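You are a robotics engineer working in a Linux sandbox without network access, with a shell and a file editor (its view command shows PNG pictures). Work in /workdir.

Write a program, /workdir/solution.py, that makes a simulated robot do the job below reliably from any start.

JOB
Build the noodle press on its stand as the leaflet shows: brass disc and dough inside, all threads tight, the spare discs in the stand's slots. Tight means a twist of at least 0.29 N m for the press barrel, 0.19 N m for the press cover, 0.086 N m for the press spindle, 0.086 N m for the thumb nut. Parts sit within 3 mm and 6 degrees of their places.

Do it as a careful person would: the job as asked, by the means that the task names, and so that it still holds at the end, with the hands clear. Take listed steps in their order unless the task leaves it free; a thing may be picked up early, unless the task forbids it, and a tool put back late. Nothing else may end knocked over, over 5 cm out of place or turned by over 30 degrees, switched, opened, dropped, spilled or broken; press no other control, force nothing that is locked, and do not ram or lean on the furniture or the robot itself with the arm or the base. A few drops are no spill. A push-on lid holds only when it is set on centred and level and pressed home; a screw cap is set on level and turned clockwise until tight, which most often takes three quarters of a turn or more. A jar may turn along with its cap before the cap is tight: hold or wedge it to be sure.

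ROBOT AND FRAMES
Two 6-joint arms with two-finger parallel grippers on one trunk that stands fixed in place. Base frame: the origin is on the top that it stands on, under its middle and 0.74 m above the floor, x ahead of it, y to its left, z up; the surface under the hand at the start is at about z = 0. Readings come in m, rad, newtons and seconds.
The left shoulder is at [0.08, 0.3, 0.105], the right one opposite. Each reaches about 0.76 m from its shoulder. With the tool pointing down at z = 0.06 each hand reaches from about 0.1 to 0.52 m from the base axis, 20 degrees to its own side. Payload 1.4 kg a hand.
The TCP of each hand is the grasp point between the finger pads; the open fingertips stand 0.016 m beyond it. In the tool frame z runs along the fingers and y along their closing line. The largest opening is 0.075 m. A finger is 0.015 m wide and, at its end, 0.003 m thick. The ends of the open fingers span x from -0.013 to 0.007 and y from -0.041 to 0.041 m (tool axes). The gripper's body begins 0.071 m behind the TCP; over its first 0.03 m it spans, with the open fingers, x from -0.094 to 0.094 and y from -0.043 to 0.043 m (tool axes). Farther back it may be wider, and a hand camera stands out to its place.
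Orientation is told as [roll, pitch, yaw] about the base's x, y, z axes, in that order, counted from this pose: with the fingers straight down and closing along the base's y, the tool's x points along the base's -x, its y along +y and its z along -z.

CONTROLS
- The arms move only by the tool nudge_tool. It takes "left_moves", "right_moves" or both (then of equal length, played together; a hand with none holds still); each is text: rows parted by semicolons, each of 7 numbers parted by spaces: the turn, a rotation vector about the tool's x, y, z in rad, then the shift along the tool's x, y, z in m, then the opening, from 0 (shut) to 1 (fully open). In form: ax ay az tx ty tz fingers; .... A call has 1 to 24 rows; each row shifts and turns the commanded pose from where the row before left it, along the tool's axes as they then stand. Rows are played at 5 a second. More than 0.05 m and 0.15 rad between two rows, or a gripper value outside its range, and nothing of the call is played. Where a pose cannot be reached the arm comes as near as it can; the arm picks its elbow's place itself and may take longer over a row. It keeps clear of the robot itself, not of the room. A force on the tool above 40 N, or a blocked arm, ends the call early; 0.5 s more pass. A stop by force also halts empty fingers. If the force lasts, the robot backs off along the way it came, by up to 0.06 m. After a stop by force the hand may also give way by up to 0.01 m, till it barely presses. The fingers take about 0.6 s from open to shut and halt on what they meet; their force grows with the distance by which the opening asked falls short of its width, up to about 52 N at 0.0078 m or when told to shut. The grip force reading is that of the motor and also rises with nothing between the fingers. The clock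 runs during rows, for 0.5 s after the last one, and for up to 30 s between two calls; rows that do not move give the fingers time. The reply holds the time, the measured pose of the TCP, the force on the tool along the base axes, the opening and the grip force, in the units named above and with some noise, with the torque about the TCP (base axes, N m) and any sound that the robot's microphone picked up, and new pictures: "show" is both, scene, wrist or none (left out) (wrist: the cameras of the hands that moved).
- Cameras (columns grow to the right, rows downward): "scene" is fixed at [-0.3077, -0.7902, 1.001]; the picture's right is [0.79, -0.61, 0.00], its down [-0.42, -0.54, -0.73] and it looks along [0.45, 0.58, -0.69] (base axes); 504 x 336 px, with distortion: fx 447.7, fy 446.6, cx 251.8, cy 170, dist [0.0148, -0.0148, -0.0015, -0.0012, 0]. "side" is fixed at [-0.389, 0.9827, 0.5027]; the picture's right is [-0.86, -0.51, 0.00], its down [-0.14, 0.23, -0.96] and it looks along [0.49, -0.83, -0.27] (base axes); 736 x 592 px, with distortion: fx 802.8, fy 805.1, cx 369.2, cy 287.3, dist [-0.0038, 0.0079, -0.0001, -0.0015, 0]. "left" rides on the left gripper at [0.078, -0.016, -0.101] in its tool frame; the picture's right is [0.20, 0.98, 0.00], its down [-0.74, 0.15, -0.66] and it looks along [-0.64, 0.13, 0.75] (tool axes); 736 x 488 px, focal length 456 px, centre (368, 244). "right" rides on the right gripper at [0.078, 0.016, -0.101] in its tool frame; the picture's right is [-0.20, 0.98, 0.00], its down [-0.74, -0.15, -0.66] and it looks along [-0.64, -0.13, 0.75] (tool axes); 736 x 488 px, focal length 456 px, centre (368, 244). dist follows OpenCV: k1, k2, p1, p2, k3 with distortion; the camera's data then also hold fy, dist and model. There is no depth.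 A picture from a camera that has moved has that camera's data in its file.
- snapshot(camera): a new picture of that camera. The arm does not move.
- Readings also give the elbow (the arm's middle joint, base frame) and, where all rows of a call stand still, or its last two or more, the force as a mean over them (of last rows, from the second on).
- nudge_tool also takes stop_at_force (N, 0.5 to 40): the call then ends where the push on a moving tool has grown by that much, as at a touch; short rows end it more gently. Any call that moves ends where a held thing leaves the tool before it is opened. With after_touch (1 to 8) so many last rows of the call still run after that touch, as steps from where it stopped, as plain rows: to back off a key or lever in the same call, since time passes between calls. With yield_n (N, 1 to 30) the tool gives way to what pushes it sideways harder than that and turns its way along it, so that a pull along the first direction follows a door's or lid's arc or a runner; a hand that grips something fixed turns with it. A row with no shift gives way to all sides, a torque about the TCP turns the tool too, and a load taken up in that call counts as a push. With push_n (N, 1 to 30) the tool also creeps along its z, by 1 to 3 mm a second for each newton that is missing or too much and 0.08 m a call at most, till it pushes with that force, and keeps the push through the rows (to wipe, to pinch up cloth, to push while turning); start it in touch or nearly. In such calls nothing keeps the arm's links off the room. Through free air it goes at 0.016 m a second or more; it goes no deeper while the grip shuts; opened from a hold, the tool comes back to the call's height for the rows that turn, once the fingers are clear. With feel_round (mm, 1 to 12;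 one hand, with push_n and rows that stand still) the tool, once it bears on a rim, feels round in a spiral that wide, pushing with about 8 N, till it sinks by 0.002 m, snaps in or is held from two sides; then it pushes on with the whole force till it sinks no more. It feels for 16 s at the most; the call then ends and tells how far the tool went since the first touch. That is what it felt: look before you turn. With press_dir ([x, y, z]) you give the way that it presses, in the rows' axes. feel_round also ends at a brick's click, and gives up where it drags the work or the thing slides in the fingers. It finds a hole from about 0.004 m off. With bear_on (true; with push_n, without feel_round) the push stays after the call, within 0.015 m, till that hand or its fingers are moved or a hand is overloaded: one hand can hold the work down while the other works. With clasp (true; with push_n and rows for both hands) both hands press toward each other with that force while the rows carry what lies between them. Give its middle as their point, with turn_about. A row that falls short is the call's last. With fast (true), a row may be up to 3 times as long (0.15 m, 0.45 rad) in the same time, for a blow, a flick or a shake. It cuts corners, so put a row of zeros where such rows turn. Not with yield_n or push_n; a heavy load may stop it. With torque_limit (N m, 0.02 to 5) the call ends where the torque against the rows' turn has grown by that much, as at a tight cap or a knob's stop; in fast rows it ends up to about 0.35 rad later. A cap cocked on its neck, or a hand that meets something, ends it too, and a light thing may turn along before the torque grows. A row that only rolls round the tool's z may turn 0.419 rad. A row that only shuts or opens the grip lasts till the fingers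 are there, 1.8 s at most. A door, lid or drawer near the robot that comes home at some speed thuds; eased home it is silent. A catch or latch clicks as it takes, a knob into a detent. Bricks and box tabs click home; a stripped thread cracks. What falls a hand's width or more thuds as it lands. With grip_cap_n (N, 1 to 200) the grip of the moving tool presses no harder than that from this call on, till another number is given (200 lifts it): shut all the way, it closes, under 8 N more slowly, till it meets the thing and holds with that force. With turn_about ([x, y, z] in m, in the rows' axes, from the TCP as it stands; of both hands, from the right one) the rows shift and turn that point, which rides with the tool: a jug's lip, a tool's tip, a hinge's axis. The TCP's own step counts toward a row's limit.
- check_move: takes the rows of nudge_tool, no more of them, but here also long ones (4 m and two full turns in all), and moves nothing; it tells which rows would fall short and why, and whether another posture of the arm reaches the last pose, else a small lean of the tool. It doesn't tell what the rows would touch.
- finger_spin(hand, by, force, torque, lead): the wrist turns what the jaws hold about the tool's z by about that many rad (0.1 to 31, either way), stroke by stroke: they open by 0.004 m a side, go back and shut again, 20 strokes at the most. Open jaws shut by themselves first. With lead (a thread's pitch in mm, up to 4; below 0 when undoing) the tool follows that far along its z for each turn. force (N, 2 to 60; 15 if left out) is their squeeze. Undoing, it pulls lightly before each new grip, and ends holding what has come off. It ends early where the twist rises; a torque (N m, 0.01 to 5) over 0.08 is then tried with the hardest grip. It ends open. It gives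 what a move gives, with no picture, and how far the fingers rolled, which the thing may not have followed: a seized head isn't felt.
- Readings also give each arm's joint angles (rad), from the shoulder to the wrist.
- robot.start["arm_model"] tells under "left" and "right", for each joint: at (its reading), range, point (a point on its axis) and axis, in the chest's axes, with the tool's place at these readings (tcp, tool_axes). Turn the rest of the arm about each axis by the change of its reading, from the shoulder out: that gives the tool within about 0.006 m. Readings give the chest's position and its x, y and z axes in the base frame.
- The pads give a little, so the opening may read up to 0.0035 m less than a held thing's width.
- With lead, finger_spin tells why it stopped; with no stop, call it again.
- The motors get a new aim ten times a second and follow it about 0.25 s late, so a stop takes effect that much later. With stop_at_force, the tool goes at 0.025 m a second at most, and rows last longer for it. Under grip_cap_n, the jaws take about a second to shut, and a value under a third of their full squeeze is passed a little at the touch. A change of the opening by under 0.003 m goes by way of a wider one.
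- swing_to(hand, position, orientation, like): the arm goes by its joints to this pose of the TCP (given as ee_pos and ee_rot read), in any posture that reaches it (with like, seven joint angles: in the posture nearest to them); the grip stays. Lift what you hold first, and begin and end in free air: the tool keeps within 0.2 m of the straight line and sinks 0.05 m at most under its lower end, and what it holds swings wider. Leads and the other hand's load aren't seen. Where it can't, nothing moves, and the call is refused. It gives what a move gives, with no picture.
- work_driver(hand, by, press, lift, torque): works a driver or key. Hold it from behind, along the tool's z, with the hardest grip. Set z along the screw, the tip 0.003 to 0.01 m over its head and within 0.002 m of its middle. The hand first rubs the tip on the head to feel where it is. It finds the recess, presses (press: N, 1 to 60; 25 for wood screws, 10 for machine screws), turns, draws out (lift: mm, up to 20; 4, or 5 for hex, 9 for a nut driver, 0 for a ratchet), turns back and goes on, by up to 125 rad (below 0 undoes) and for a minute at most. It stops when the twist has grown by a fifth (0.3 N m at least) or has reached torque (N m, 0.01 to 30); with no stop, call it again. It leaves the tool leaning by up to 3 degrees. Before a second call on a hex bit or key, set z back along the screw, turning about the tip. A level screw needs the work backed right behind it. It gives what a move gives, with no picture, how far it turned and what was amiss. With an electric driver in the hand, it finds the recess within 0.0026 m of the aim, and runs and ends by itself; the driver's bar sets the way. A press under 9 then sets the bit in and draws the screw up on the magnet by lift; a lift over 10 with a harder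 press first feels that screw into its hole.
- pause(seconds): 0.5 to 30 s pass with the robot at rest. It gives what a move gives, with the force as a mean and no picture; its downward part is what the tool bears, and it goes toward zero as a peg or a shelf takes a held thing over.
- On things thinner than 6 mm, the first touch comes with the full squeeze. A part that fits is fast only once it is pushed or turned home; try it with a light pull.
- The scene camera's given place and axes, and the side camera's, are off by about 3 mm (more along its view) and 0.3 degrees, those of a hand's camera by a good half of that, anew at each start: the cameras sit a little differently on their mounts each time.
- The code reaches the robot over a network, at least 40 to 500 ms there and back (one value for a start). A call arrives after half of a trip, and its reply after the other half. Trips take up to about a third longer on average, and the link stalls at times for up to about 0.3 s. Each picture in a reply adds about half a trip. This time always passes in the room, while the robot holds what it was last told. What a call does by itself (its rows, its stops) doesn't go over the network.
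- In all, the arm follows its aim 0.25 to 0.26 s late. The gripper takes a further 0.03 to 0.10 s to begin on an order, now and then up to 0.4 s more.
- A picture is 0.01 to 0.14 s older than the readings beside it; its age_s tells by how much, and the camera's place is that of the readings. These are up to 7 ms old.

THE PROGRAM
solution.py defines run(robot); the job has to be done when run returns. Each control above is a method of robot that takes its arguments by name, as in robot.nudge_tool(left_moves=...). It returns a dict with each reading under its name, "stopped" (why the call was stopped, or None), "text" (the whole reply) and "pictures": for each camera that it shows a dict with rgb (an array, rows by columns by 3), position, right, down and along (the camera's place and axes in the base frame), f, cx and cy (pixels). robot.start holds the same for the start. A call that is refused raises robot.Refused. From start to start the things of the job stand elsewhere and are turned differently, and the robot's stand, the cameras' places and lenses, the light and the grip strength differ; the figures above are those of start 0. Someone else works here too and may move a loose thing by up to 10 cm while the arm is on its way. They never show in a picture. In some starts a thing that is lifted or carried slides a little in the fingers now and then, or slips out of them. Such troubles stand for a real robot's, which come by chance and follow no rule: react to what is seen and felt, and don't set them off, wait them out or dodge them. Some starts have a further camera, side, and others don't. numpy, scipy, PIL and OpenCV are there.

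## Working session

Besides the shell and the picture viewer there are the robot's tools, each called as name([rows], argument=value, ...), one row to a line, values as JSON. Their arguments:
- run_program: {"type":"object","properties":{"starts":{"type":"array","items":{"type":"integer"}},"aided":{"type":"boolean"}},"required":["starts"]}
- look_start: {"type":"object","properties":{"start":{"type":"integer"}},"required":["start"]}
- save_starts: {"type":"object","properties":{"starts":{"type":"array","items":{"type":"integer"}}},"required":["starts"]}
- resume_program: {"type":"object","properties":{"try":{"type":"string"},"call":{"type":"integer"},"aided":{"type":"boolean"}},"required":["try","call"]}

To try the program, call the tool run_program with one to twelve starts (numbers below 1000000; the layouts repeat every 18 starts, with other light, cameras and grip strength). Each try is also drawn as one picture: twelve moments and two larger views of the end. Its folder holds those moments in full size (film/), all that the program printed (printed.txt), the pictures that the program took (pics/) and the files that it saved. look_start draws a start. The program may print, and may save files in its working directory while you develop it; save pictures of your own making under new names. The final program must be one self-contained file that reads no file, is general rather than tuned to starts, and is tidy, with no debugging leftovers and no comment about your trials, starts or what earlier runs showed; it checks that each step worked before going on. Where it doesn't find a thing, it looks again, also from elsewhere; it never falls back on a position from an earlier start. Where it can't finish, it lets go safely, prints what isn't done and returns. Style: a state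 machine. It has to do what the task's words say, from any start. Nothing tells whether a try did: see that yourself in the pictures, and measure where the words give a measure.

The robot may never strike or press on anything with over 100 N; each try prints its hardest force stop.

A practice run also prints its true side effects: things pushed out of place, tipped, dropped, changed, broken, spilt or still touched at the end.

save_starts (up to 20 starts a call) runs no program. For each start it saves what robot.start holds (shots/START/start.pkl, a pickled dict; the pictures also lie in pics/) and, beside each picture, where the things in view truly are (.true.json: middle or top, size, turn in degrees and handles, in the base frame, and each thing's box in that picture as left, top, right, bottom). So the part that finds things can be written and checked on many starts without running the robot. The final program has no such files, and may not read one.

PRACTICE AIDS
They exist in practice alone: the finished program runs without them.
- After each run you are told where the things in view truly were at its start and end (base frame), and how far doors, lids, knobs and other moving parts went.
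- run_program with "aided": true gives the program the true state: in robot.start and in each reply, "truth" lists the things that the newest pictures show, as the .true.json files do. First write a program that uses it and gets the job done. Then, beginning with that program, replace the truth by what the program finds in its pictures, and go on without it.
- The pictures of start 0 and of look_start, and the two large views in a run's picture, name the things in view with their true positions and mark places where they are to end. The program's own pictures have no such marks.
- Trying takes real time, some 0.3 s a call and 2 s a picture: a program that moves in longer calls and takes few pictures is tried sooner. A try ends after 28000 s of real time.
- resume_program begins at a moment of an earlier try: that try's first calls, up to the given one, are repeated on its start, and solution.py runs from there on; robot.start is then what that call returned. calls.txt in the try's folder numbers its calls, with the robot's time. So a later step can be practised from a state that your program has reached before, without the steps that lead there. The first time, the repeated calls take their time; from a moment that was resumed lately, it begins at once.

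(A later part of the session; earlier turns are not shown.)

```bash
cd /workdir; cat src/30_vision.py src/45_room.py src/65_eyes.py
```

```text
# ---------------------------------------------------------------------------------------------
# Vision: shapes are fitted to the edges in pictures
# ---------------------------------------------------------------------------------------------

def camera_pose(picture):
    axes = np.c_[picture["right"], picture["down"], picture["along"]]
    return pose(picture["position"], Rotation.from_matrix(axes).as_matrix())


class View:
    """One picture with its camera's pose and a mask of the pixels that show the room."""

    def __init__(self, picture):
        self.focal = np.array([picture["f"], picture.get("fy", picture["f"])])
        self.centre = np.array([picture["cx"], picture["cy"]]) - 0.5
        self.lens = np.vstack([np.c_[np.diag(self.focal), self.centre], Z])
        self.rgb = np.ascontiguousarray(picture["rgb"], np.uint8)
        if "dist" in picture:
            self.rgb = cv2.undistort(self.rgb, self.lens, np.array(picture["dist"], float))
        self.camera = camera_pose(picture)
        self.free = np.zeros(self.rgb.shape[:2], np.uint8)
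        self.free[3:-3, 3:-3] = 1
        self.edge_maps = {}

    @property
    @lru_cache(6)
    def lab(self):
        lab = cv2.cvtColor(self.rgb.astype(np.float32) / 255, cv2.COLOR_RGB2Lab)
        return cv2.GaussianBlur(lab, (0, 0), 0.6)

    @property
    def eye(self):
        return self.camera[:3, 3]

    def project(self, points):
        local = (points - self.eye) @ self.camera[:3, :3]
        return local[..., :2] / np.maximum(local[..., 2:], 1e-4) * self.focal + self.centre

    def rays(self, pixels):
        flat = (pixels - self.centre) / self.focal
        return np.concatenate([flat, np.ones_like(flat[..., :1])], -1) @ self.camera[:3, :3].T

    def index(self, pixels):
        rows, columns = self.free.shape
        return (np.clip(pixels[..., 1] + 0.5, 0, rows - 1).astype(int),
                np.clip(pixels[..., 0] + 0.5, 0, columns - 1).astype(int))

    def outline(self, points):
        """A mask of the pixels that a convex body with these corners covers."""
        mask = np.zeros_like(self.free)
        if ((points - self.eye) @ self.camera[:3, 2]).min() > 0.01:
            hull = cv2.convexHull(np.round(self.project(points)).astype(np.int32))
            cv2.fillConvexPoly(mask, hull, 1)
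        return mask

    def without(self, things):
        """The same view with the pixels of these things masked."""
        view = copy(self)
        view.free = self.free.copy()
        for shape, place in things:
            for prism in shape.prisms:
                view.free[self.outline(apply(place, prism.corners)) > 0] = 0
        view.free = cv2.erode(view.free, np.ones((7, 7), np.uint8))
        return view

    def sees(self, points, others=()):
        seen = self.free[self.index(self.project(points))] > 0
        seen[seen] = ~hidden(points[seen], self.eye, others)
        return seen

    def contour(self, shape, place):
        """The shape's edge points that face the camera, with their normals in the picture."""
        points, tangents = shape.contour(apply(inv(place), self.eye))
        points, tangents = apply(place, points), tangents @ place[:3, :3].T
        along = unit(self.project(points + 1e-4 * tangents) - self.project(points))
        return points, np.c_[-along[:, 1], along[:, 0]]

    def edges_near(self, pixels, normals, reach):
        """Offsets along each normal at which the picture has an edge, and how clear each is."""
        steps = np.arange(-reach - 4, reach + 5)
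        tangents = np.c_[normals[:, 1], -normals[:, 0]]
        profile = 0
        for side in (-2, -1, 0, 1, 2):
            grid = (pixels + side * tangents)[:, None] + steps[:, None] * normals[:, None]
            profile += cv2.remap(self.lab, grid.astype(np.float32), None, cv2.INTER_LINEAR,
                                 borderMode=cv2.BORDER_REPLICATE) / 5
        slope = norm(profile[:, 2:] - profile[:, :-2], axis=2) / 2
        before, middle, after = slope[:, 2:-4], slope[:, 3:-3], slope[:, 4:-2]
        rise = np.maximum(middle - np.minimum(slope[:, :-6], slope[:, 6:]), 0)
        peak = (middle >= before) & (middle > after)
        fine = (after - before) / np.maximum(2 * (2 * middle - before - after), 1e-6)
        offsets = steps[4:-4] + np.clip(fine, -0.5, 0.5)
        free = self.free[self.index(pixels[:, None] + offsets[..., None] * normals[:, None])]
        return offsets, peak * free * clearness(rise)

    def edge_map(self, slack):
        """For eight directions and every other pixel: how much more of an edge lies near it than
        all around, in percent."""
        if slack not in self.edge_maps:
            dx, dy = (cv2.Sobel(self.lab, -1, *order, scale=1 / 8) for order in ((1, 0), (0, 1)))
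            xx, xy, yy = (cv2.GaussianBlur(cv2.transform(a * b, np.ones((1, 3))), (0, 0), 0.7)
                          for a, b in ((dx, dx), (dx, dy), (dy, dy)))
            strength = np.sqrt(np.hypot(xx - yy, 2 * xy))
            clear = clearness(np.maximum(strength - 0.8 * cv2.blur(strength, (9, 9)), 0) * 1.5)
            angle = np.arctan2(2 * xy, xx - yy)
            disc = cv2.getStructuringElement(cv2.MORPH_ELLIPSE, (2 * slack + 1,) * 2)
            maps = []
            for k in range(8):
                match = np.clip(2 * np.cos(angle - np.float32(k * np.pi / 4)) - 0.8, 0, 1)
                grown = cv2.dilate((100 * clear * match).astype(np.uint8), disc)
                clutter = cv2.blur(grown, (61, 61))
                maps.append(cv2.GaussianBlur(grown, (0, 0), 0.5 * slack).astype(np.int16) - clutter)
            self.edge_maps[slack] = np.array(maps)[:, ::2, ::2].astype(np.int8)
        return self.edge_maps[slack]


def clearness(rise):
    return rise ** 2 / (rise ** 2 + 1.5 * rise + 1.5)


def direction_bin(normals):
    return np.round(np.arctan2(normals[:, 1], normals[:, 0]) * 8 / np.pi).astype(int) % 8


def rate_moves(views, shape, place, moves, slack, most=200):
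    """For each small move of a shape: the share of its edges that the pictures bear out."""
    hits, counts = np.zeros(len(moves)), np.zeros(len(moves))
    for view in views:
        points, normals = view.contour(shape, place)
        stride = len(points) // most + 1
        points = np.c_[points, np.ones(len(points))][::stride].astype(np.float32)
        matrices = (view.lens @ inv(view.camera)[:3] @ moves).astype(np.float32)
        across, down, depth = matrices.transpose(1, 0, 2) @ points.T
        depth = np.maximum(depth, 1e-4)
        free = view.free[::2, ::2]
        height, width = free.shape
        pixels = (np.clip(down / depth / 2 + 0.5, 0, height - 1).astype(np.int32) * width
                  + np.clip(across / depth / 2 + 0.5, 0, width - 1).astype(np.int32))
        found = view.edge_map(slack).take(pixels + direction_bin(normals[::stride]) * free.size)
        free = free.take(pixels).astype(np.int8)
        hits += (found * free).mean(1) / 100
        counts += free.mean(1)
    return hits / (counts + 0.5)


class Fit:
    """Fits a shape's pose to pictures, starting from a guess with a known covariance.

    place is the result, information what the pictures tell of it (for twists about the pivot),
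    score the share of its edges that were found, and count how many were looked for.
    """

    def __init__(self, views, shape, guess, covariance, reaches=(6, 3), others=(), pivot=None,
                 start=None):
        self.pivot = guess[:3, 3] if pivot is None else pivot
        self.place = guess if start is None else start
        self.information, self.score, self.count = np.zeros((6, 6)), 0.0, 0
        prior = inv(covariance)
        for reach in reaches:
            found = [self.sample(view, shape, reach, others) for view in views]
            found = [sample for sample in found if sample]
            if not found:
                self.score, self.count = 0.0, 0
                return
            slopes, offsets, weights = (np.vstack(column) for column in zip(*found))
            gone, step = twist_between(guess, self.place, self.pivot), np.zeros(6)
            for spread in np.geomspace(reach / 2, max(0.7, reach / 5), 8):
                misses = offsets - (slopes @ step)[:, None]
                likely = weights * np.exp(-0.5 * (misses / spread) ** 2)
                share = likely / (likely.sum(1, keepdims=True) + 0.25) / (1.5 * spread) ** 2
                self.information = (slopes.T * share.sum(1)) @ slopes
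                pull = slopes.T @ (share * offsets).sum(1) - prior @ gone
                step = np.linalg.solve(self.information + prior, pull)
            self.place = twisted(self.place, step, self.pivot)
            self.score, self.count = likely.max(1).mean(), len(slopes)

    @property
    def merit(self):
        return self.score * self.count / (self.count + 20)

    def sample(self, view, shape, reach, others):
        points, normals = view.contour(shape, self.place)
        seen = view.sees(points, others)
        if not seen.any():
            return None
        points, normals = points[seen], normals[seen]
        pixels = view.project(points)
        push = np.stack([((view.project(points + 1e-5 * axis) - pixels) * normals).sum(1) / 1e-5
                         for axis in (X, Y, Z)], 1)
        slopes = np.c_[push, np.cross(points - self.pivot, push)]
        return (slopes, *view.edges_near(pixels, normals, reach))


def spread(shift_mm, turn_deg, axes=np.eye(3)):
    """The covariance of a twist with these deviations along and about the given axes."""
    both = np.kron(np.eye(2), axes[:3, :3])
    deviations = np.r_[np.ones(3) * shift_mm * MM, np.ones(3) * turn_deg * DEG]
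    return both @ np.diag(deviations ** 2) @ both.T


def search(views, shape, guess, covariance, pivot, others=(), slack=5, count=3000):
    """Like a Fit, for a guess that may be too far off: it starts from the best of many moves."""
    twists = np.random.default_rng(0).multivariate_normal(np.zeros(6), covariance, count)
    moves = twisted(np.eye(4), twists, pivot)
    best = np.argsort(-rate_moves(views, shape, guess, moves, slack))[:4]
    fits = [Fit(views, shape, guess, 3 * covariance, (2 * slack + 2, slack + 2, 4, 2), others,
                pivot, start) for start in (guess, *(moves[best] @ guess))]
    return max(fits, key=lambda fit: fit.merit)


def trace(views, shape, guess, covariance, pivot, others):
    """A Fit, with a search to follow where it finds too little."""
    fit = Fit(views, shape, guess, covariance, (6, 4, 2), others, pivot)
    if fit.score > 0.42 or fit.count < 30:
        return fit
    wider = search(views, shape, guess, covariance, pivot, others)
    return wider if wider.merit > fit.merit + 0.04 else fit


# ---------------------------------------------------------------------------------------------
# What stands where, and the room that an arm takes up
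# ---------------------------------------------------------------------------------------------

class Room:
    def __init__(self, board):
        self.board, self.stand = board, board @ STAND_ON_BOARD
        self.leaflets = [board @ pose([0.145, y, 0]) @ LEAFLET_LEAN for y in (-0.09, 0.09)]
        self.places = {name: board @ place for name, place in LAID_OUT.items()}
        self.lost = dict.fromkeys(LOOSE)  # where each part that has to be sought was last
        self.mounted = []

    def put(self, name, place):
        self.places[name] = place
        self.lost.pop(name, None)

    def lose(self, name, spot):
        self.places.pop(name, None)
        self.lost[name] = spot * [1, 1, 0]

    def move_stand(self, move):
        self.stand = move @ self.stand
        self.places.update({name: move @ self.places[name] for name in self.mounted})

    def thing(self, name):
        return KINDS[name].shape, self.places[name]

    def middle(self, name):
        return apply(self.places[name], KINDS[name].middle)

    def slabs(self):
        return [(BOARD, self.board), (STAND, self.stand)]

    def press(self, without=()):
        """The stand and what shows of the press so far."""
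        return [(STAND, self.stand)] + [
            self.thing(name) for name, place in self.places.items()
            if norm((place - self.stand)[:2, 3]) < MM and name not in (*INNER, *without)]

    def things(self, without=()):
        return self.slabs() + [self.thing(name) for name in self.places if name not in without]

    def obstacles(self, without=()):
        return (self.things(without) + [(LEAFLET_ROOM, place) for place in self.leaflets]
                + [(POLE, np.eye(4)), (PLATTER, self.board), (TABLE, np.eye(4))])

    def ground(self, points):
        """The height of the table, the board or the stand under each point."""
        heights = np.zeros(points.shape[:-1])
        for shape, place in self.slabs():
            slab = shape.prisms[0]
            heights[distance_beside(slab.outline, apply(inv(place), points)) < 0] = (
                place[2, 3] + slab.high)
        return heights

    def resting(self, kind, attitude, spots):
        """The poses of a part in this attitude, set down with its middle over each spot."""
        places = pose(spots) @ attitude @ pose(-kind.middle)
        corners = apply(places, kind.corners)
        return shifted(places, (self.ground(corners) - corners[..., 2]).max(-1)[..., None] * Z)

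    def levelled(self, kind, place):
        """The pose in which a part that leans a little comes to rest."""
        attitude = pose(rotation=rot(-lean_of(place)) @ place[:3, :3])
        return self.resting(kind, attitude, apply(place, kind.middle[None]) * [1, 1, 0])[0]


# Balls (x, y, z, radius) in the tool frame that cover a shut finger, and the rest of a right hand.
FINGER_BALLS = MM * np.array([
    [5, 1.5, 14.5, 1.5], [-6.5, 1.5, 14.5, 1.5], [5, 2.2, 5, 2.5], [4.5, 3, -5, 3.3],
    [4, 4, -15, 4.5], [2, 7, -28, 7.5], [0, 10, -42, 11], [-2, 13, -57, 16], [-13, 2, 6, 2.5],
    [-20, 3, -4, 3.3], [-7, 3, -4, 3.3], [-28, 4, -15, 4.5], [-11, 4, -15, 4.5], [-38, 6, -28, 7],
    [-18, 7, -30, 8], [-52, 8, -42, 9], [-26, 10, -43, 11], [-70, 11, -53, 13], [-88, 12, -61, 15],
    [-25, 13, -59, 15], [-48, 13, -59, 15]])
HAND_BALLS = MM * np.array(
    [[x, y, -81, 14] for x in (-6, -31, -57, -82) for y in (-31, 0, 31)]
    + [[10, 8, -118, 15], [35, 11, -116, 15], [60, 14, -113, 15], [86, 17, -110, 24],
       [-44, 0, -105, 38], [-80, 0, -100, 22], [-44, 0, -140, 37], [-44, 0, -175, 38]])
# The arm's balls: the two wrist motors, the forearm, and last the upper arm and the foot.
LINK_RADII = MM * np.array([41, 44, 42, 50, 60, 62, 48, 44, 44, 50, 52])
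UPRIGHT_LINKS = 5
# Roughly what the robot itself keeps between the hand and the upper arm.
GUARD_BALLS = MM * np.array([[-35, 0, -115, 85], [76, 20, -155, 25]])


def ball_gaps(centres, radii, other_centres, other_radii):
    apart = norm(centres[..., :, None, :] - other_centres[..., None, :, :], axis=-1)
    return (apart - radii[:, None] - other_radii).min((-1, -2))


# Reach, bearing, height, pitch and yaw of the poses from which each hand sees all of its side.
SURVEY = [(0.22, -35, 0.165, 0, 0), (0.2, -60, 0.165, 0, 0), (0.33, -45, 0.17, 25, 0),
          (0.33, -65, 0.15, 5, 60), (0.36, -70, 0.16, 10, 0), (0.22, -30, 0.165, 0, -50),
          (0.16, -15, 0.16, 0, 0), (0.22, 20, 0.165, 0, -50), (0.22, 45, 0.165, 0, -100),
          (0.35, -10, 0.17, 15, -60), (0.3, 0, 0.155, 0, 0), (0.22, -5, 0.165, 0, 50)]
GROUND = [tile for tile in grid(0.56, TILE) + [0.04, 0.04, 0]
          if tile[0] > 0.1 and abs(tile[1]) < 0.55
          and min(norm((tile - shoulder(hand))[:2]) for hand in SIDE) < 0.53]
SURELY, LIKELY = 0.38, 0.27  # how well the pictures have to show a part that is sought


class Eyes:
    """What both hands' cameras tell about the room, the hands themselves and their loads."""

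    def __init__(self, room, arms):
        self.room, self.arms = room, arms

    def loads(self):
        return [(KINDS[arm.load].pinched, arm.tool @ arm.held) for arm in self.arms if arm.load]

    def besides(self, things):
        """All else, which may hide these things."""
        return self.loads() + [other for other in self.room.things()
                               if not any(other[1] is place for _, place in things)]

    def aligned(self, view, things, doubt, pivot):
        """The view with its camera placed by these things, and the doubt that remains."""
        fit = trace([view], Group(things), np.eye(4), doubt, pivot, self.besides(things))
        dbg("  aligned", fit.score, fit.count, twist_between(np.eye(4), fit.place, pivot) / U)
        view = copy(view)
        view.camera = inv(fit.place) @ view.camera
        return view, inv(fit.information + inv(doubt))

    def from_parent(self, view, step):
        entry = step.entry(self.room)
        view, doubt = self.aligned(view, self.room.press([step.name]), spread(2, 0.25), entry)
        return self.aligned(view, [step.bearer(self.room)], doubt + spread([1, 1, 0.3], 0.05), entry)

    def look(self, arm):
        """Takes a picture, and learns from the board and the press where the hand truly is."""
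        view, things = arm.look(), [(BOARD, self.room.board)] + self.room.press()
        doubt, pivot = arm.calibration.doubt(arm.angles, arm.lean), arm.tool[:3, 3]
        others, landmarks = self.besides(things), Group(things)
        if np.sqrt(np.trace(doubt[3:, 3:])) > 0.7 * DEG:
            fit = search([view], landmarks, np.eye(4), 0.6 * doubt, pivot, others, 6, 6000)
        else:
            fit = trace([view], landmarks, np.eye(4), 2 * doubt, pivot, others)
        dbg("cal", arm.hand, fit.score, fit.count, twist_between(arm.tool, inv(fit.place) @ arm.tool) / U)
        if fit.score > 0.36 and fit.count > 60:
            arm.calibration.learn(arm.angles, arm.lean, inv(fit.place) @ arm.tool, fit.information)
        view.camera = arm.tool @ arm.mount
        return view

    def survey(self):
        """Pictures of all the ground in reach."""
        views = []
        for arm in self.arms:
            arm.other.park()
            arm.opening, taken = 0, []
            for where in SURVEY:
                if arm.travel_to_best([arm.polar(*where)], [0]):
                    taken.append((self.look(arm), arm.angles, arm.lean))
            for view, angles, lean in taken:
                view.camera = arm.calibration.tool(angles, lean) @ arm.mount
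                views.append(view)
        leaflet, rate = find_leaflet(views, self.room.board)
        dbg("leaflet", rate, (inv(self.room.board) @ leaflet)[:3, 3])
        if rate > 0.15:
            self.room.leaflets = [leaflet]
        return views

    def look_around(self, spot, distances=(0.27, 0.3, 0.33), floor=0.11):
        """Pictures of a spot from three sides."""
        arm = min(self.arms, key=lambda arm: norm(spot - shoulder(arm.hand)))
        arm.other.park()
        arm.opening = 0
        return [self.look(arm) for yaws in ((-80, -60, -40), (-15, 0, 15), (40, 60, 80))
                if arm.view_from(spot, distances, (-8, 0, 8, 16, 25), yaws, slant=27, floor=floor)]

    def find(self, name, views, near=None):
        """Seeks a part in these pictures. Tells how well they show it, and its pose."""
        tiles = [tile for tile in GROUND if near is None or norm((tile - near)[:2]) < 0.16]
        known = [(FIXTURES, self.room.board)] + self.room.things([name])[1:]
        rate, place = sighting([view.without(known) for view in views], self.room, name, tiles)
        dbg("find", name, rate, place is not None and (apply(place, KINDS[name].middle) / MM, tilt(place) / DEG))
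        return rate, place

    def seek(self, name, views):
        """Finds a part in pictures of all the ground, with a closer look if they leave a doubt."""
        rate, place = self.find(name, views)
        if place is not None and rate < SURELY:
            rate, place = self.find(name, self.look_around(place[:3, 3]) + views)
        if rate > LIKELY:
            self.room.put(name, place)

    def seek_lost(self):
        """Looks for each lost part where it last was, and then everywhere."""
        for name, spot in list(self.room.lost.items()):
            if spot is not None:
                rate, place = self.find(name, self.look_around(spot), spot)
                if rate > SURELY:
                    self.room.put(name, place)
        views = self.survey() if self.room.lost else []
        for name in list(self.room.lost):
            self.seek(name, views)

    def refit(self, name, view, shift_mm, turn_deg):
        """Measures a part anew from near by; it counts as lost if it isn't there."""
        room, place, middle = self.room, self.room.places[name], self.room.middle(name)
        firm = 0.2 if norm(lean_of(place)) < 2 * DEG else 1
        doubt = spread(shift_mm * np.array([1, 1, firm]), turn_deg * np.array([firm, firm, 1]))
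        fit = search([view], KINDS[name].shape, place, doubt, middle, room.things([name]))
        dbg("refit", name, fit.score, fit.count, twist_between(place, fit.place, middle) / U)
        show("refit", [view], [(KINDS[name].shape, fit.place)])
        if fit.count > 30 and fit.score < 0.3:
            room.lose(name, middle)
            raise Setback("the %s isn't where it was" % name)
        room.put(name, fit.place)

    def see_load(self, arm, view):
        """Sees whether a part has slid between the fingers, and tells how well it shows."""
        shape, guess, pad = KINDS[arm.load].pinched, arm.tool @ arm.held, apply(arm.tool, PAD)
        still = Fit([view], shape, guess, spread(0.7, 0.25), (5, 3, 2), self.room.things(), pad)
        slid = search([view], shape, guess, spread([2, 0.2, 2], [0.2, 3, 0.2], arm.tool), pad,
                      self.room.things())
        fit = slid if slid.merit > still.merit + 0.08 else still
        dbg("in hand", fit.score, fit.count, twist_between(arm.held, inv(arm.tool) @ fit.place, PAD) / U, "gain", slid.merit - still.merit, "width", arm.width / MM)
        show("held", [view], [(shape, fit.place)])
        arm.held = inv(arm.tool) @ fit.place
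        return fit.score

    def track_stand(self, views):
        """Sees whether the stand has slid on the board."""
        room, centre, board = self.room, self.room.stand[:3, 3], [(BOARD, self.room.board)]
        slide, others = spread([3, 3, 0.5], [0.15, 0.15, 1.5]), self.besides(board)
        views = [self.aligned(view, room.press(), slide, centre)[0] for view in views]
        still = Fit(views, Group(board), np.eye(4), spread(0.3, 0.15), (4, 2), others, centre)
        slid = search(views, Group(board), np.eye(4), slide, centre, others)
        move = twist_between(slid.place, np.eye(4), centre) * [1, 1, 0, 0, 0, 1]
        dbg("stand", still.merit, slid.merit, slid.count, move / U, "was", (inv(room.board) @ room.stand)[:2, 3] / MM)
        tell("press stand")
        if slid.merit > max(still.merit + 0.1, 0.3):
            room.move_stand(twisted(np.eye(4), move, centre))

    def sight(self, step, shape, guess, doubt, views):
        """Where these pictures show a part on or over the press, each measured from the part's
        parent, and how well they show it."""
        room, mouth = self.room, step.entry(self.room)
        total, pull, fits = inv(4 * doubt), 0, []
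        for view in views:
            view, camera = self.from_parent(view, step)
            fit = search([view], shape, guess, doubt + camera, mouth, room.things([step.name]))
            depth = np.r_[0.02 * (mouth - view.eye), 0, 0, 0]
            weight = inv(camera + inv(fit.information + inv(3 * doubt)) + spread(0.3, 0.7)
                         + np.outer(depth, depth))
            total, pull = total + weight, pull + weight @ twist_between(guess, fit.place, mouth)
            fits.append(fit)
            dbg("  sight", fit.score, fit.count, twist_between(guess, fit.place, mouth) / U)
            show("sight", [view], [(shape, fit.place), step.bearer(room)])
        dbg("sighted", np.linalg.solve(total, pull) / U, "+-", np.sqrt(np.diag(inv(total))) / U)
        return (twisted(guess, np.linalg.solve(total, pull), mouth),
                np.average([fit.merit for fit in fits], 0, [fit.count + 1 for fit in fits]))

    def locate(self, step, guess, views):
        return self.sight(step, step.kind.shape, guess, spread([1.2, 1.2, 2], 0.8), views)

    def seated(self, step, views, seat):
        """Whether a part sits in its place; of one in the barrel, that nothing sticks out."""
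        if step.name == BRASS:
            return holes_in_place(self.from_parent(views[0], step)[0], apply(seat, 2 * MM * Z)) >= 27
        if step.name in (DOUGH, PISTON):
            views = [self.from_parent(view, step)[0] for view in views]
            rises = np.linspace(10 * MM - 2 * step.kind.middle[2], 0, 5) + step.mouth - step.seat
            proud = [Fit(views, step.kind.shape, place, spread(1.5, 1.5), (6, 4, 2),
                         self.room.things([step.name])).merit
                     for place in shifted(seat, np.outer(rises, Z))]
            barrel = Fit(views, *step.bearer(self.room), spread(0.5, 0.3), (3, 2),
                         self.room.things([step.name, BARREL]))
            dbg("proud", np.array(proud), "barrel", barrel.merit)
            return max(proud) < 0.42 and barrel.merit > 0.25
        place, merit = self.locate(step, seat, views)
        miss = twist_between(seat, place, apply(seat, step.kind.middle))
        dbg("seated", merit, miss / U)
        return merit > 0.24 and norm(miss[:3]) < 3.5 * MM and norm(miss[3:]) < 6 * DEG

    def square_views(self, arm, top):
        return [self.look(arm) for yaws in ((-45, -35, -25), (-10, 0, 10), (25, 35, 45))
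                if arm.view_from(top, (0.12, 0.14, 0.17, 0.2), (20, 27, 35, 45), yaws, slant=21)]

    def see_square(self, arm):
        """Measures which way the spindle's square points."""
        place = self.room.places[SPINDLE]
        top = apply(place, SQUARE.high * Z)
        rest = [(Shape(*(prism for prism in KINDS[SPINDLE].shape.prisms if prism is not SQUARE)),
                 place)]
        views = [self.aligned(view, rest, spread(2, 0.2), top)[0]
                 for view in self.square_views(arm, top)]
        keep("square", views, place)
        fits = [Fit(views, Shape(SQUARE), turned, spread(0.1, [0.01, 0.01, 1.5]), (2,), rest, top)
                for turned in place @ about(Z, np.arange(0, 90, 3) * DEG)]
        fit = max(fits, key=lambda fit: fit.merit)
        dbg("square", wrap(heading(fit.place[:3, 0]), np.pi / 2) / DEG, fit.merit, (100 * np.array([f.merit for f in fits])).astype(int))
        show("square", views, [(Shape(SQUARE), fit.place)] + rest, 0.02)
        tell(SPINDLE)
        if fit.merit < 0.15:
            raise Setback("the spindle's square isn't in sight")
        self.room.put(SPINDLE, pose(place[:3, 3]) @ about(Z, heading(fit.place[:3, 0])))
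```

```bash
cd /workdir; cat src/50_arm.py src/55_hand.py
```

```text
# ---------------------------------------------------------------------------------------------
# One arm: moving it exactly in spite of its soft joints, and looking through its camera
# ---------------------------------------------------------------------------------------------

STIFFNESS = np.array([80.0, 80, 80, 10, 10, 10])
FRICTION_LAG = np.array([5, 9, 9, 6.5, 5, 4.5]) * 1e-3
ROWS_PER_CALL = 24


class Setback(Exception):
    """A step did not go as planned."""


def eased(count):
    """Fractions of a way, one for each row, that start and stop gently."""
    rows = np.arange(count) + 0.5
    speed = np.minimum(np.minimum(rows + 0.5, count - rows) / 2, 1)
    return np.cumsum(speed) / speed.sum()


def row(start, goal, opening):
    step = inv(start) @ goal
    numbers = (*rotvec(step), *step[:3, 3], np.clip(opening / FULL_OPENING, 0, 1))
    return " ".join("%.7f" % number for number in numbers)


class Arm:
    """command is the pose that the robot was last given, aim the joint angles that are meant, lead
    the way that each joint last went, and trim what makes up for a miss. held is the pose of the
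    load in the tool frame."""

    def __init__(self, robot, hand):
        self.robot, self.hand, self.reply = robot, hand, robot.start
        self.calibration = Calibration(hand)
        self.command, self.aim, self.lead, self.trim = self.reading, self.angles, 0.0, 0.0
        self.opening, self.grip_cap = FULL_OPENING, 200
        self.load, self.held = None, None
        self.stated_mount = inv(self.reading) @ camera_pose(robot.start["pictures"][hand])
        self.mount = self.stated_mount

    @property
    def reading(self):
        rotation = Rotation.from_euler("xyz", self.reply[self.hand + "_ee_rot"]).as_matrix()
        return pose(self.reply[self.hand + "_ee_pos"], rotation @ FINGERS_DOWN)

    @property
    def angles(self):
        return joints(self.hand, self.reading)

    @property
    def lean(self):
        return np.clip((joints(self.hand, self.command) - self.angles) / 0.004, -1, 1)

    @property
    def tool(self):
        return self.calibration.tool(self.angles, self.lean)

    @property
    def aimed(self):
        return self.calibration.tool(self.aim)

    @property
    def width(self):
        return self.reply[self.hand + "_grip_width"]

    @property
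    def torque(self):
        """The torque against a clockwise turn about the vertical."""
        return self.reply[self.hand + "_torque"][2]

    @property
    def emptied(self):
        return "left the tool" in (self.reply.get("stopped") or "")

    def solve(self, tool):
        angles = self.calibration.angles(tool)
        if self.calibration.margin(angles).min() < 0:
            raise Setback("a pose is out of reach")
        return angles

    def send(self, commands, fast=False, **stops):
        """Plays joint commands, one a row. Tells whether one of the given stops cut that short."""
        rows, previous = [], joints(self.hand, self.command)
        longest = np.array([0.048, 0.147]) * (3 if fast else 1)
        for angles in np.clip(commands, JOINT_LOW + 0.004, JOINT_HIGH - 0.004):
            way = twist_between(self.command, chain(self.hand, angles)[0])
            pieces = int((norm(way.reshape(2, 3), axis=1) / longest).max()) + 1
            for target in chain(self.hand, np.linspace(previous, angles, pieces + 1)[1:])[0]:
                rows.append(row(self.command, target, self.opening))
                self.command = target
            previous = angles
        for first in range(0, len(rows), ROWS_PER_CALL):
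            moves = {self.hand + "_moves": ";".join(rows[first:first + ROWS_PER_CALL]), **stops}
            self.reply = self.robot.nudge_tool(grip_cap_n=self.grip_cap, fast=fast, **moves)
            if self.reply["stopped"]:
                self.halted()
                if stops and not self.emptied:
                    return True
                raise Setback(self.reply["stopped"])
            if "out of reach" in self.reply["text"]:
                self.regain_command()
                raise Setback("the %s arm fell short" % self.hand)
        return False

    def halted(self):
        self.command, self.aim, self.lead, self.trim = self.reading, self.angles, 0.0, 0.0

    def regain_command(self):
        """Sets the commanded pose to the present one, where it is only roughly known."""
        self.halted()
        with suppress(self.robot.Refused):
            self.reply = self.robot.swing_to(hand=self.hand,
                                             position=self.reply[self.hand + "_ee_pos"],
                                             orientation=self.reply[self.hand + "_ee_rot"])

    def guarded(self, path):
        """Whether the robot would halt the arm on this path to keep it clear of itself."""
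        some = np.unique(np.linspace(0, len(path) - 1, ROWS_PER_CALL).round().astype(int))
        tools = [self.command, *chain(self.hand, np.array(path)[some])[0]]
        rows = ";".join(row(a, b, self.opening) for a, b in zip(tools, tools[1:]))
        answer = self.robot.check_move(**{self.hand + "_moves": rows})["text"]
        dbg("  guard", answer[:300]) if "would meet" in answer else None
        return "would meet" in answer

    def commands(self, path, trim=0.0, press=0.0):
        """Commands that lead each joint along a path by what friction and the load hold it back,
        and that press down with so many newtons."""
        commands, lift = [], (KINDS[self.load].weight if self.load else 0) - press
        for angles in path:
            self.lead = np.clip(self.lead + (angles + trim - self.aim - self.trim) / 1.5e-3, -1, 1)
            self.aim, self.trim = angles, trim
            tool, points, axes = chain(self.hand, angles)
            sag = lift * np.cross(axes, apply(tool, PAD) - points)[:, 2] / STIFFNESS
            commands.append(angles + trim + FRICTION_LAG * self.lead + sag)
        return commands

    def straight(self, start, goal, step_mm):
        """Joint angles along a straight line of the tool."""
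        way = twist_between(start, goal)
        count = max(norm(way[:3]) / (step_mm * MM), norm(way[3:]) / 0.1)
        return self.solve(twisted(start, np.outer(eased(int(count + 2)), way), start[:3, 3]))

    def paced(self, corners, speed=1.0):
        """Joint angles, a row apart at travelling speed, along straight lines of the joints."""
        fine = np.vstack([np.linspace(a, b, 8) for a, b in zip(corners, corners[1:])])
        tools = chain(self.hand, fine)[0]
        shifts = norm(np.diff(tools[:, :3, 3], axis=0), axis=1)
        turns = norm(np.diff(tools[:, :3, :3], axis=0), axis=(1, 2)) / np.sqrt(2)
        rows = np.r_[0, np.cumsum(np.maximum(shifts / 0.04, turns / 0.135) / speed + 1e-6)]
        marks = eased(int(rows[-1] + 2.5)) * rows[-1]
        return np.transpose([np.interp(marks, rows, column) for column in fine.T])

    def follow(self, path):
        self.send(self.commands([*path, path[-1]]))

    def move(self, *goals, step_mm=10.0):
        starts = (self.aimed, *goals)
        self.follow(np.vstack([self.straight(a, b, step_mm) for a, b in zip(starts, goals)]))

    def creep(self, goal):
        """Goes through free air by short steps, each of which makes up for some of the miss."""
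        start = self.aimed
        way = twist_between(start, goal)
        for share in np.linspace(0, 1, int(norm(way[:3]) / (2.6 * MM)) + 2)[1:]:
            trim = self.trim + 0.5 * (self.aim - self.calibration.angles(self.tool))
            self.send(self.commands([self.solve(twisted(start, share * way, start[:3, 3]))], trim))
            dbg("  creep", share, twist_between(self.aimed, self.tool, (self.tool @ self.held)[:3, 3] if self.load else None) / U, self.trim * 1e3)

    def lower(self, goal):
        """Sinks by short steps to just under a goal, or until something bears the tool. Tells how
        high over the goal it ends."""
        height = (self.aimed - goal)[2, 3]
        while -2 * MM < (self.tool - goal)[2, 3] < height + 5.5 * MM:
            height -= 2.5 * MM
            self.send(self.commands([self.solve(shifted(goal, height * Z))], self.trim))
        dbg("  lowered", height / MM, twist_between(goal, self.tool, (goal @ self.held)[:3, 3]) / U)
        return (self.tool - goal)[2, 3]

    def rub(self, goal, centre, count):
        """Goes to and fro over a goal, another way at each count, while a rim bears the load. Gives
        the goal, moved under the tool if that has sunk."""
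        rows, height = (count + np.arange(1, ROWS_PER_CALL + 1) / ROWS_PER_CALL), self.tool[2, 3]
        shifts = rot(np.outer(3.7 * rows, Z)) @ X * np.sin(3 * np.pi * rows)[:, None]
        turns = np.outer(np.sin(2 * np.pi * rows), Z)
        twists = np.c_[shifts * min(3 + count / 2, 5) * MM, turns * min(2 + count, 6) * DEG]
        self.send(self.commands(self.solve(twisted(self.aimed, twists, centre)), self.trim))
        dbg("  rubbed", count, twist_between(goal, self.tool, centre) / U, self.reply[self.hand + "_wrist_force"])
        if self.tool[2, 3] > height - 2.5 * MM:
            return goal
        return twisted(goal, twist_between(goal, self.tool, centre) * [1, 1, 0, 0, 0, 1], centre)

    def arc(self, start, centre, angle, sink=0.0, step=0.14):
        """Joint angles that turn the tool clockwise about an upright axis."""
        twists = np.outer(eased(int(abs(angle) / step + 2.5)), np.r_[-sink * Z, -angle * Z])
        return self.solve(twisted(start, twists, centre))

    def shut(self, squeeze):
        """Closes the fingers. For a light squeeze they creep, and must be there within the call."""
        self.opening, self.grip_cap = 0, squeeze
        self.send([joints(self.hand, self.command)] * (14 if squeeze < 8 else 1))

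    def release(self, opening):
        """Takes the strain off the arm, and opens the fingers."""
        self.aim, self.lead, self.trim, self.load = self.angles, 0.0, 0.0, None
        self.send([self.aim])
        self.opening = min(opening, FULL_OPENING)
        self.send([self.aim] * 2)

    def find_mount(self, pictures):
        """Finds where the camera sits from how the open fingers show in its pictures."""
        views = [View(picture) for picture in pictures]
        for view in views:
            view.camera = self.stated_mount
        wires, offsets = finger_wires(self.hand, self.width), np.arange(-7, 7.1, 0.5) * MM
        moves = np.array([pose(self.stated_mount[:3, :3] @ [a, b, 0])
                          for a in offsets for b in offsets])
        best = moves[rate_moves(views, wires, np.eye(4), moves, 3).argmax()]
        fit = Fit(views, wires, np.eye(4), spread(2, 0.2), (6, 4, 2),
                  pivot=self.stated_mount[:3, 3], start=best)
        self.mount = inv(fit.place) @ self.stated_mount

    def picture(self):
        return self.robot.snapshot(camera=self.hand)["pictures"][self.hand]

    def look(self):
        view = View(self.picture())
        view.camera = self.tool @ self.mount
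        mask_fingers(view, self.tool, self.width)
        return view


class Worker(Arm):
    """An arm that knows the room and the other arm, and keeps clear of them."""

    def __init__(self, robot, hand):
        super().__init__(robot, hand)
        self.room, self.other = None, None

    def balls(self, angles, opening=None, loaded=False):
        opening = max(self.opening, self.width) if opening is None else opening
        finger = FINGER_BALLS + [0, opening / 2, 0, 0]
        local = np.vstack([finger, finger * [1, -1, 1, 1], HAND_BALLS])
        local[:, 1] *= -SIDE[self.hand]
        if loaded and self.load:
            corners = apply(self.held, KINDS[self.load].corners)
            local = np.vstack([np.c_[corners, np.zeros(len(corners))], local])
        _, points, axes = chain(self.hand, angles + self.calibration.values[:6])
        links = [points[4] + 0.06 * axes[4], *np.linspace(points[3], points[2], 5)[:-1],
                 *np.linspace(points[2], points[1], 5), points[0] * [1, 1, 0.25]]
        centres = [apply(self.calibration.tool(angles), local[:, :3]),
                   apply(self.calibration.ends()[0], np.stack(links, -2))]
        return np.concatenate(centres, -2), np.r_[local[:, 3], LINK_RADII]

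    def gaps(self, angles, opening=None, without=(), beside=None, loaded=False):
        """How far the arm stays from each obstacle, from itself, and from the other arm, which
        stands where it is or at each of the joint angles in beside."""
        centres, radii = self.balls(angles, opening, loaded)
        free, free_radii = centres[..., :-UPRIGHT_LINKS, :], radii[:-UPRIGHT_LINKS]
        upright = centres[..., -UPRIGHT_LINKS:, :], radii[-UPRIGHT_LINKS:]
        guard = apply(self.calibration.tool(angles), GUARD_BALLS[:, :3] * [1, -SIDE[self.hand], 1])
        gaps = [(shape.distance(apply(inv(place), free)) - free_radii).min(-1)
                for shape, place in self.room.obstacles(without)]
        gaps += [ball_gaps(centres[..., :-len(LINK_RADII), :], radii[:-len(LINK_RADII)], *upright),
                 ball_gaps(guard, GUARD_BALLS[:, 3], *upright)]
        gaps += [ball_gaps(free, free_radii, *self.other.balls(posture, loaded=True)) - 12 * MM
                 for posture in ([self.other.aim] if beside is None else beside)]
        return np.stack(gaps, -1)

    def dislike(self, tools, opening=None, without=(), beside=None):
        """A cost for each tool pose: for joints near their ends and for things near the arm."""
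        angles = self.calibration.angles(tools)
        margin = self.calibration.margin(angles)
        cost, able = np.full(margin.shape, np.inf), margin > 0.05
        if able.any():
            gaps = np.maximum(self.gaps(angles[able], opening, without, beside), -2 * MM)
            crowding = np.where(gaps > -2 * MM, 2 * np.exp(-gaps / (4 * MM)), np.inf).sum(-1)
            cost[able] = (crowding + 3 * np.exp(-margin[able] / 0.08)
                          + 0.15 * norm(angles[able][:, 4:], axis=-1))
        return cost

    def berth(self, path):
        """The distance that a path keeps from things, but for leaving and reaching close quarters."""
        fine = np.vstack([np.linspace(a, b, 2, endpoint=False)
                          for a, b in zip([self.aim, *path], path)] + [path[-1]])
        tools = chain(self.hand, fine)[0]
        wrists = apply(tools, -WRIST_TO_TCP) - shoulder(self.hand)
        if (self.calibration.margin(path).min() < min(self.calibration.margin(self.aim), 0)
                or norm(wrists[:, :2], axis=1).min() < 0.05):
            return -np.inf
        kept = gaps = self.gaps(fine, loaded=True)
        for end in (0, -1):
            away = norm((tools - tools[end])[:, :3, 3], axis=1)[:, None] + 1e-4
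            kept = np.maximum(kept, (gaps - gaps[end] + 0.3 * np.abs(gaps[end]) + MM) / (6 * away))
        return kept.min()

    def toll(self, path):
        """A path's length in rows, and more for skimming the ground, where things get moved."""
        centres, radii = self.balls(np.array([self.aim, *path]), loaded=True)
        lowest = (centres[..., 2] - radii)[:, :-len(LINK_RADII)].min(1)
        strides = norm(np.diff(centres[:, 0, :2], axis=0), axis=1)
        return len(path) + 100 * strides[lowest[1:] + lowest[:-1] < 0.21].sum()

    def retreats(self, angles):
        """These joint angles, and some that draw the tool up or back from there."""
        tool = self.calibration.tool(angles)
        back = self.calibration.angles(shifted(tool @ pose(-0.07 * Z), 0.01 * Z))
        return [angles, self.raised(back, 0),
                *(self.raised(angles, height) for height in (0.04, 0.09, 0.15, 0.22))]

    def clear_ways(self, goal):
        """Paths over and round things, the best first. Where all are tight it varies the roomiest,
        and by and by makes do with less room at less speed."""
        rng, tight = np.random.default_rng(0), []
        ways = [(a, (a + b) / 2, b) for a in self.retreats(self.aim) for b in self.retreats(goal)]
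        for wanted in np.geomspace(25, 6, 12) * MM:
            paths = [(self.paced([self.aim, *way, goal]), way) for way in ways]
            for path, way in sorted(paths, key=lambda pair: self.toll(pair[0])):
                berth = self.berth(path)
                if berth > wanted:
                    dbg("way", berth / MM, wanted < 0.025, len(path))
                    yield self.paced([self.aim, *way, goal], min(berth / 0.025, 1))
                else:
                    tight.append((berth, way))
            best, tight = best_first(tight)[:6], []
            ways = best + list(rng.normal(best * 5, 8 * wanted))

    def way_to(self, goal):
        if self.gaps(goal, loaded=True).min() > -3 * MM:
            for path in islice(self.clear_ways(goal), 12):
                if not self.guarded(path):
                    return path
        raise Setback("no clear way for the %s arm" % self.hand)

    def travel(self, tool):
        goal = self.solve(tool)
        if norm(goal - self.aim) > 0.02:
            self.follow(self.way_to(goal))

    def travel_to_best(self, tools, costs):
        """Goes to the least disliked of some poses to which there is a way; tells if it did."""
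        for index in np.argsort(costs)[:min(4, np.isfinite(costs).sum())]:
            try:
                path = self.way_to(self.solve(tools[index]))
            except Setback:
                continue
            self.follow(path)
            return True
        return False

    def raised(self, angles, height, margin=0.15):
        """The joint angles with the tool so much higher, tipped outward as far as that needs."""
        tool = shifted(self.calibration.tool(angles), height * Z)
        tips = np.outer(np.arange(0, 1.3, 0.02), [np.sin(angles[0]), -np.cos(angles[0]), 0])
        choices = self.calibration.angles(turn_about(tool[:3, 3], tips) @ tool)
        return choices[np.minimum(self.calibration.margin(choices), margin).argmax()]

    def lift(self, height):
        heights = eased(int(height / 0.009 + 2)) * height
        self.follow([self.raised(self.aim, up, np.clip(self.calibration.margin(self.aim), 0, 0.05))
                     for up in heights])

    def polar(self, reach, bearing, height, pitch, yaw=0):
        """A tool pose told from the arm's foot; bearing and yaw count outward, in degrees."""
        tool = (pose(shoulder(self.hand) * [1, 1, 0]) @ about(Z, SIDE[self.hand] * bearing * DEG)
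                @ pose([reach, 0, height]) @ about(Z, SIDE[self.hand] * yaw * DEG)
                @ about(Y, np.pi - pitch * DEG))
        return self.calibration.tool(self.raised(self.calibration.angles(tool), 0, 0.04))

    @property
    def parked(self):
        return self.polar(0.25, 0, 0.2, 25)

    def park(self):
        self.travel(self.parked)

    def view_from(self, point, distances, pitches, yaws, slant=35, beside=None, floor=0.11):
        """Goes where the camera sees a point, slant degrees off the tool's axis, if it can."""
        eye, bearing = self.mount[:3, 3], heading(point - shoulder(self.hand))
        ray = np.sin(slant * DEG) * unit(-eye * [1, 1, 0]) + np.cos(slant * DEG) * Z
        distance, pitch, yaw = np.reshape(np.meshgrid(distances, pitches, yaws), (3, -1))
        tools = (pose(point) @ about(Z, bearing + yaw * DEG) @ about(Y, np.pi - pitch * DEG)
                 @ pose(-eye - np.outer(distance, ray)))
        costs = self.dislike(tools, beside=beside) + 8 * distance + pitch * DEG
        for index in np.flatnonzero(np.isfinite(costs)):
            camera = apply(tools[index], eye)
            before = point + 0.05 * unit(camera - point) + 0.015 * np.array([X, -X, Y, -Y])
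            costs[index] += hidden(before, camera, self.room.things()).sum()
        return self.travel_to_best(tools, np.where(tools[:, 2, 3] > floor, costs, np.inf))
```

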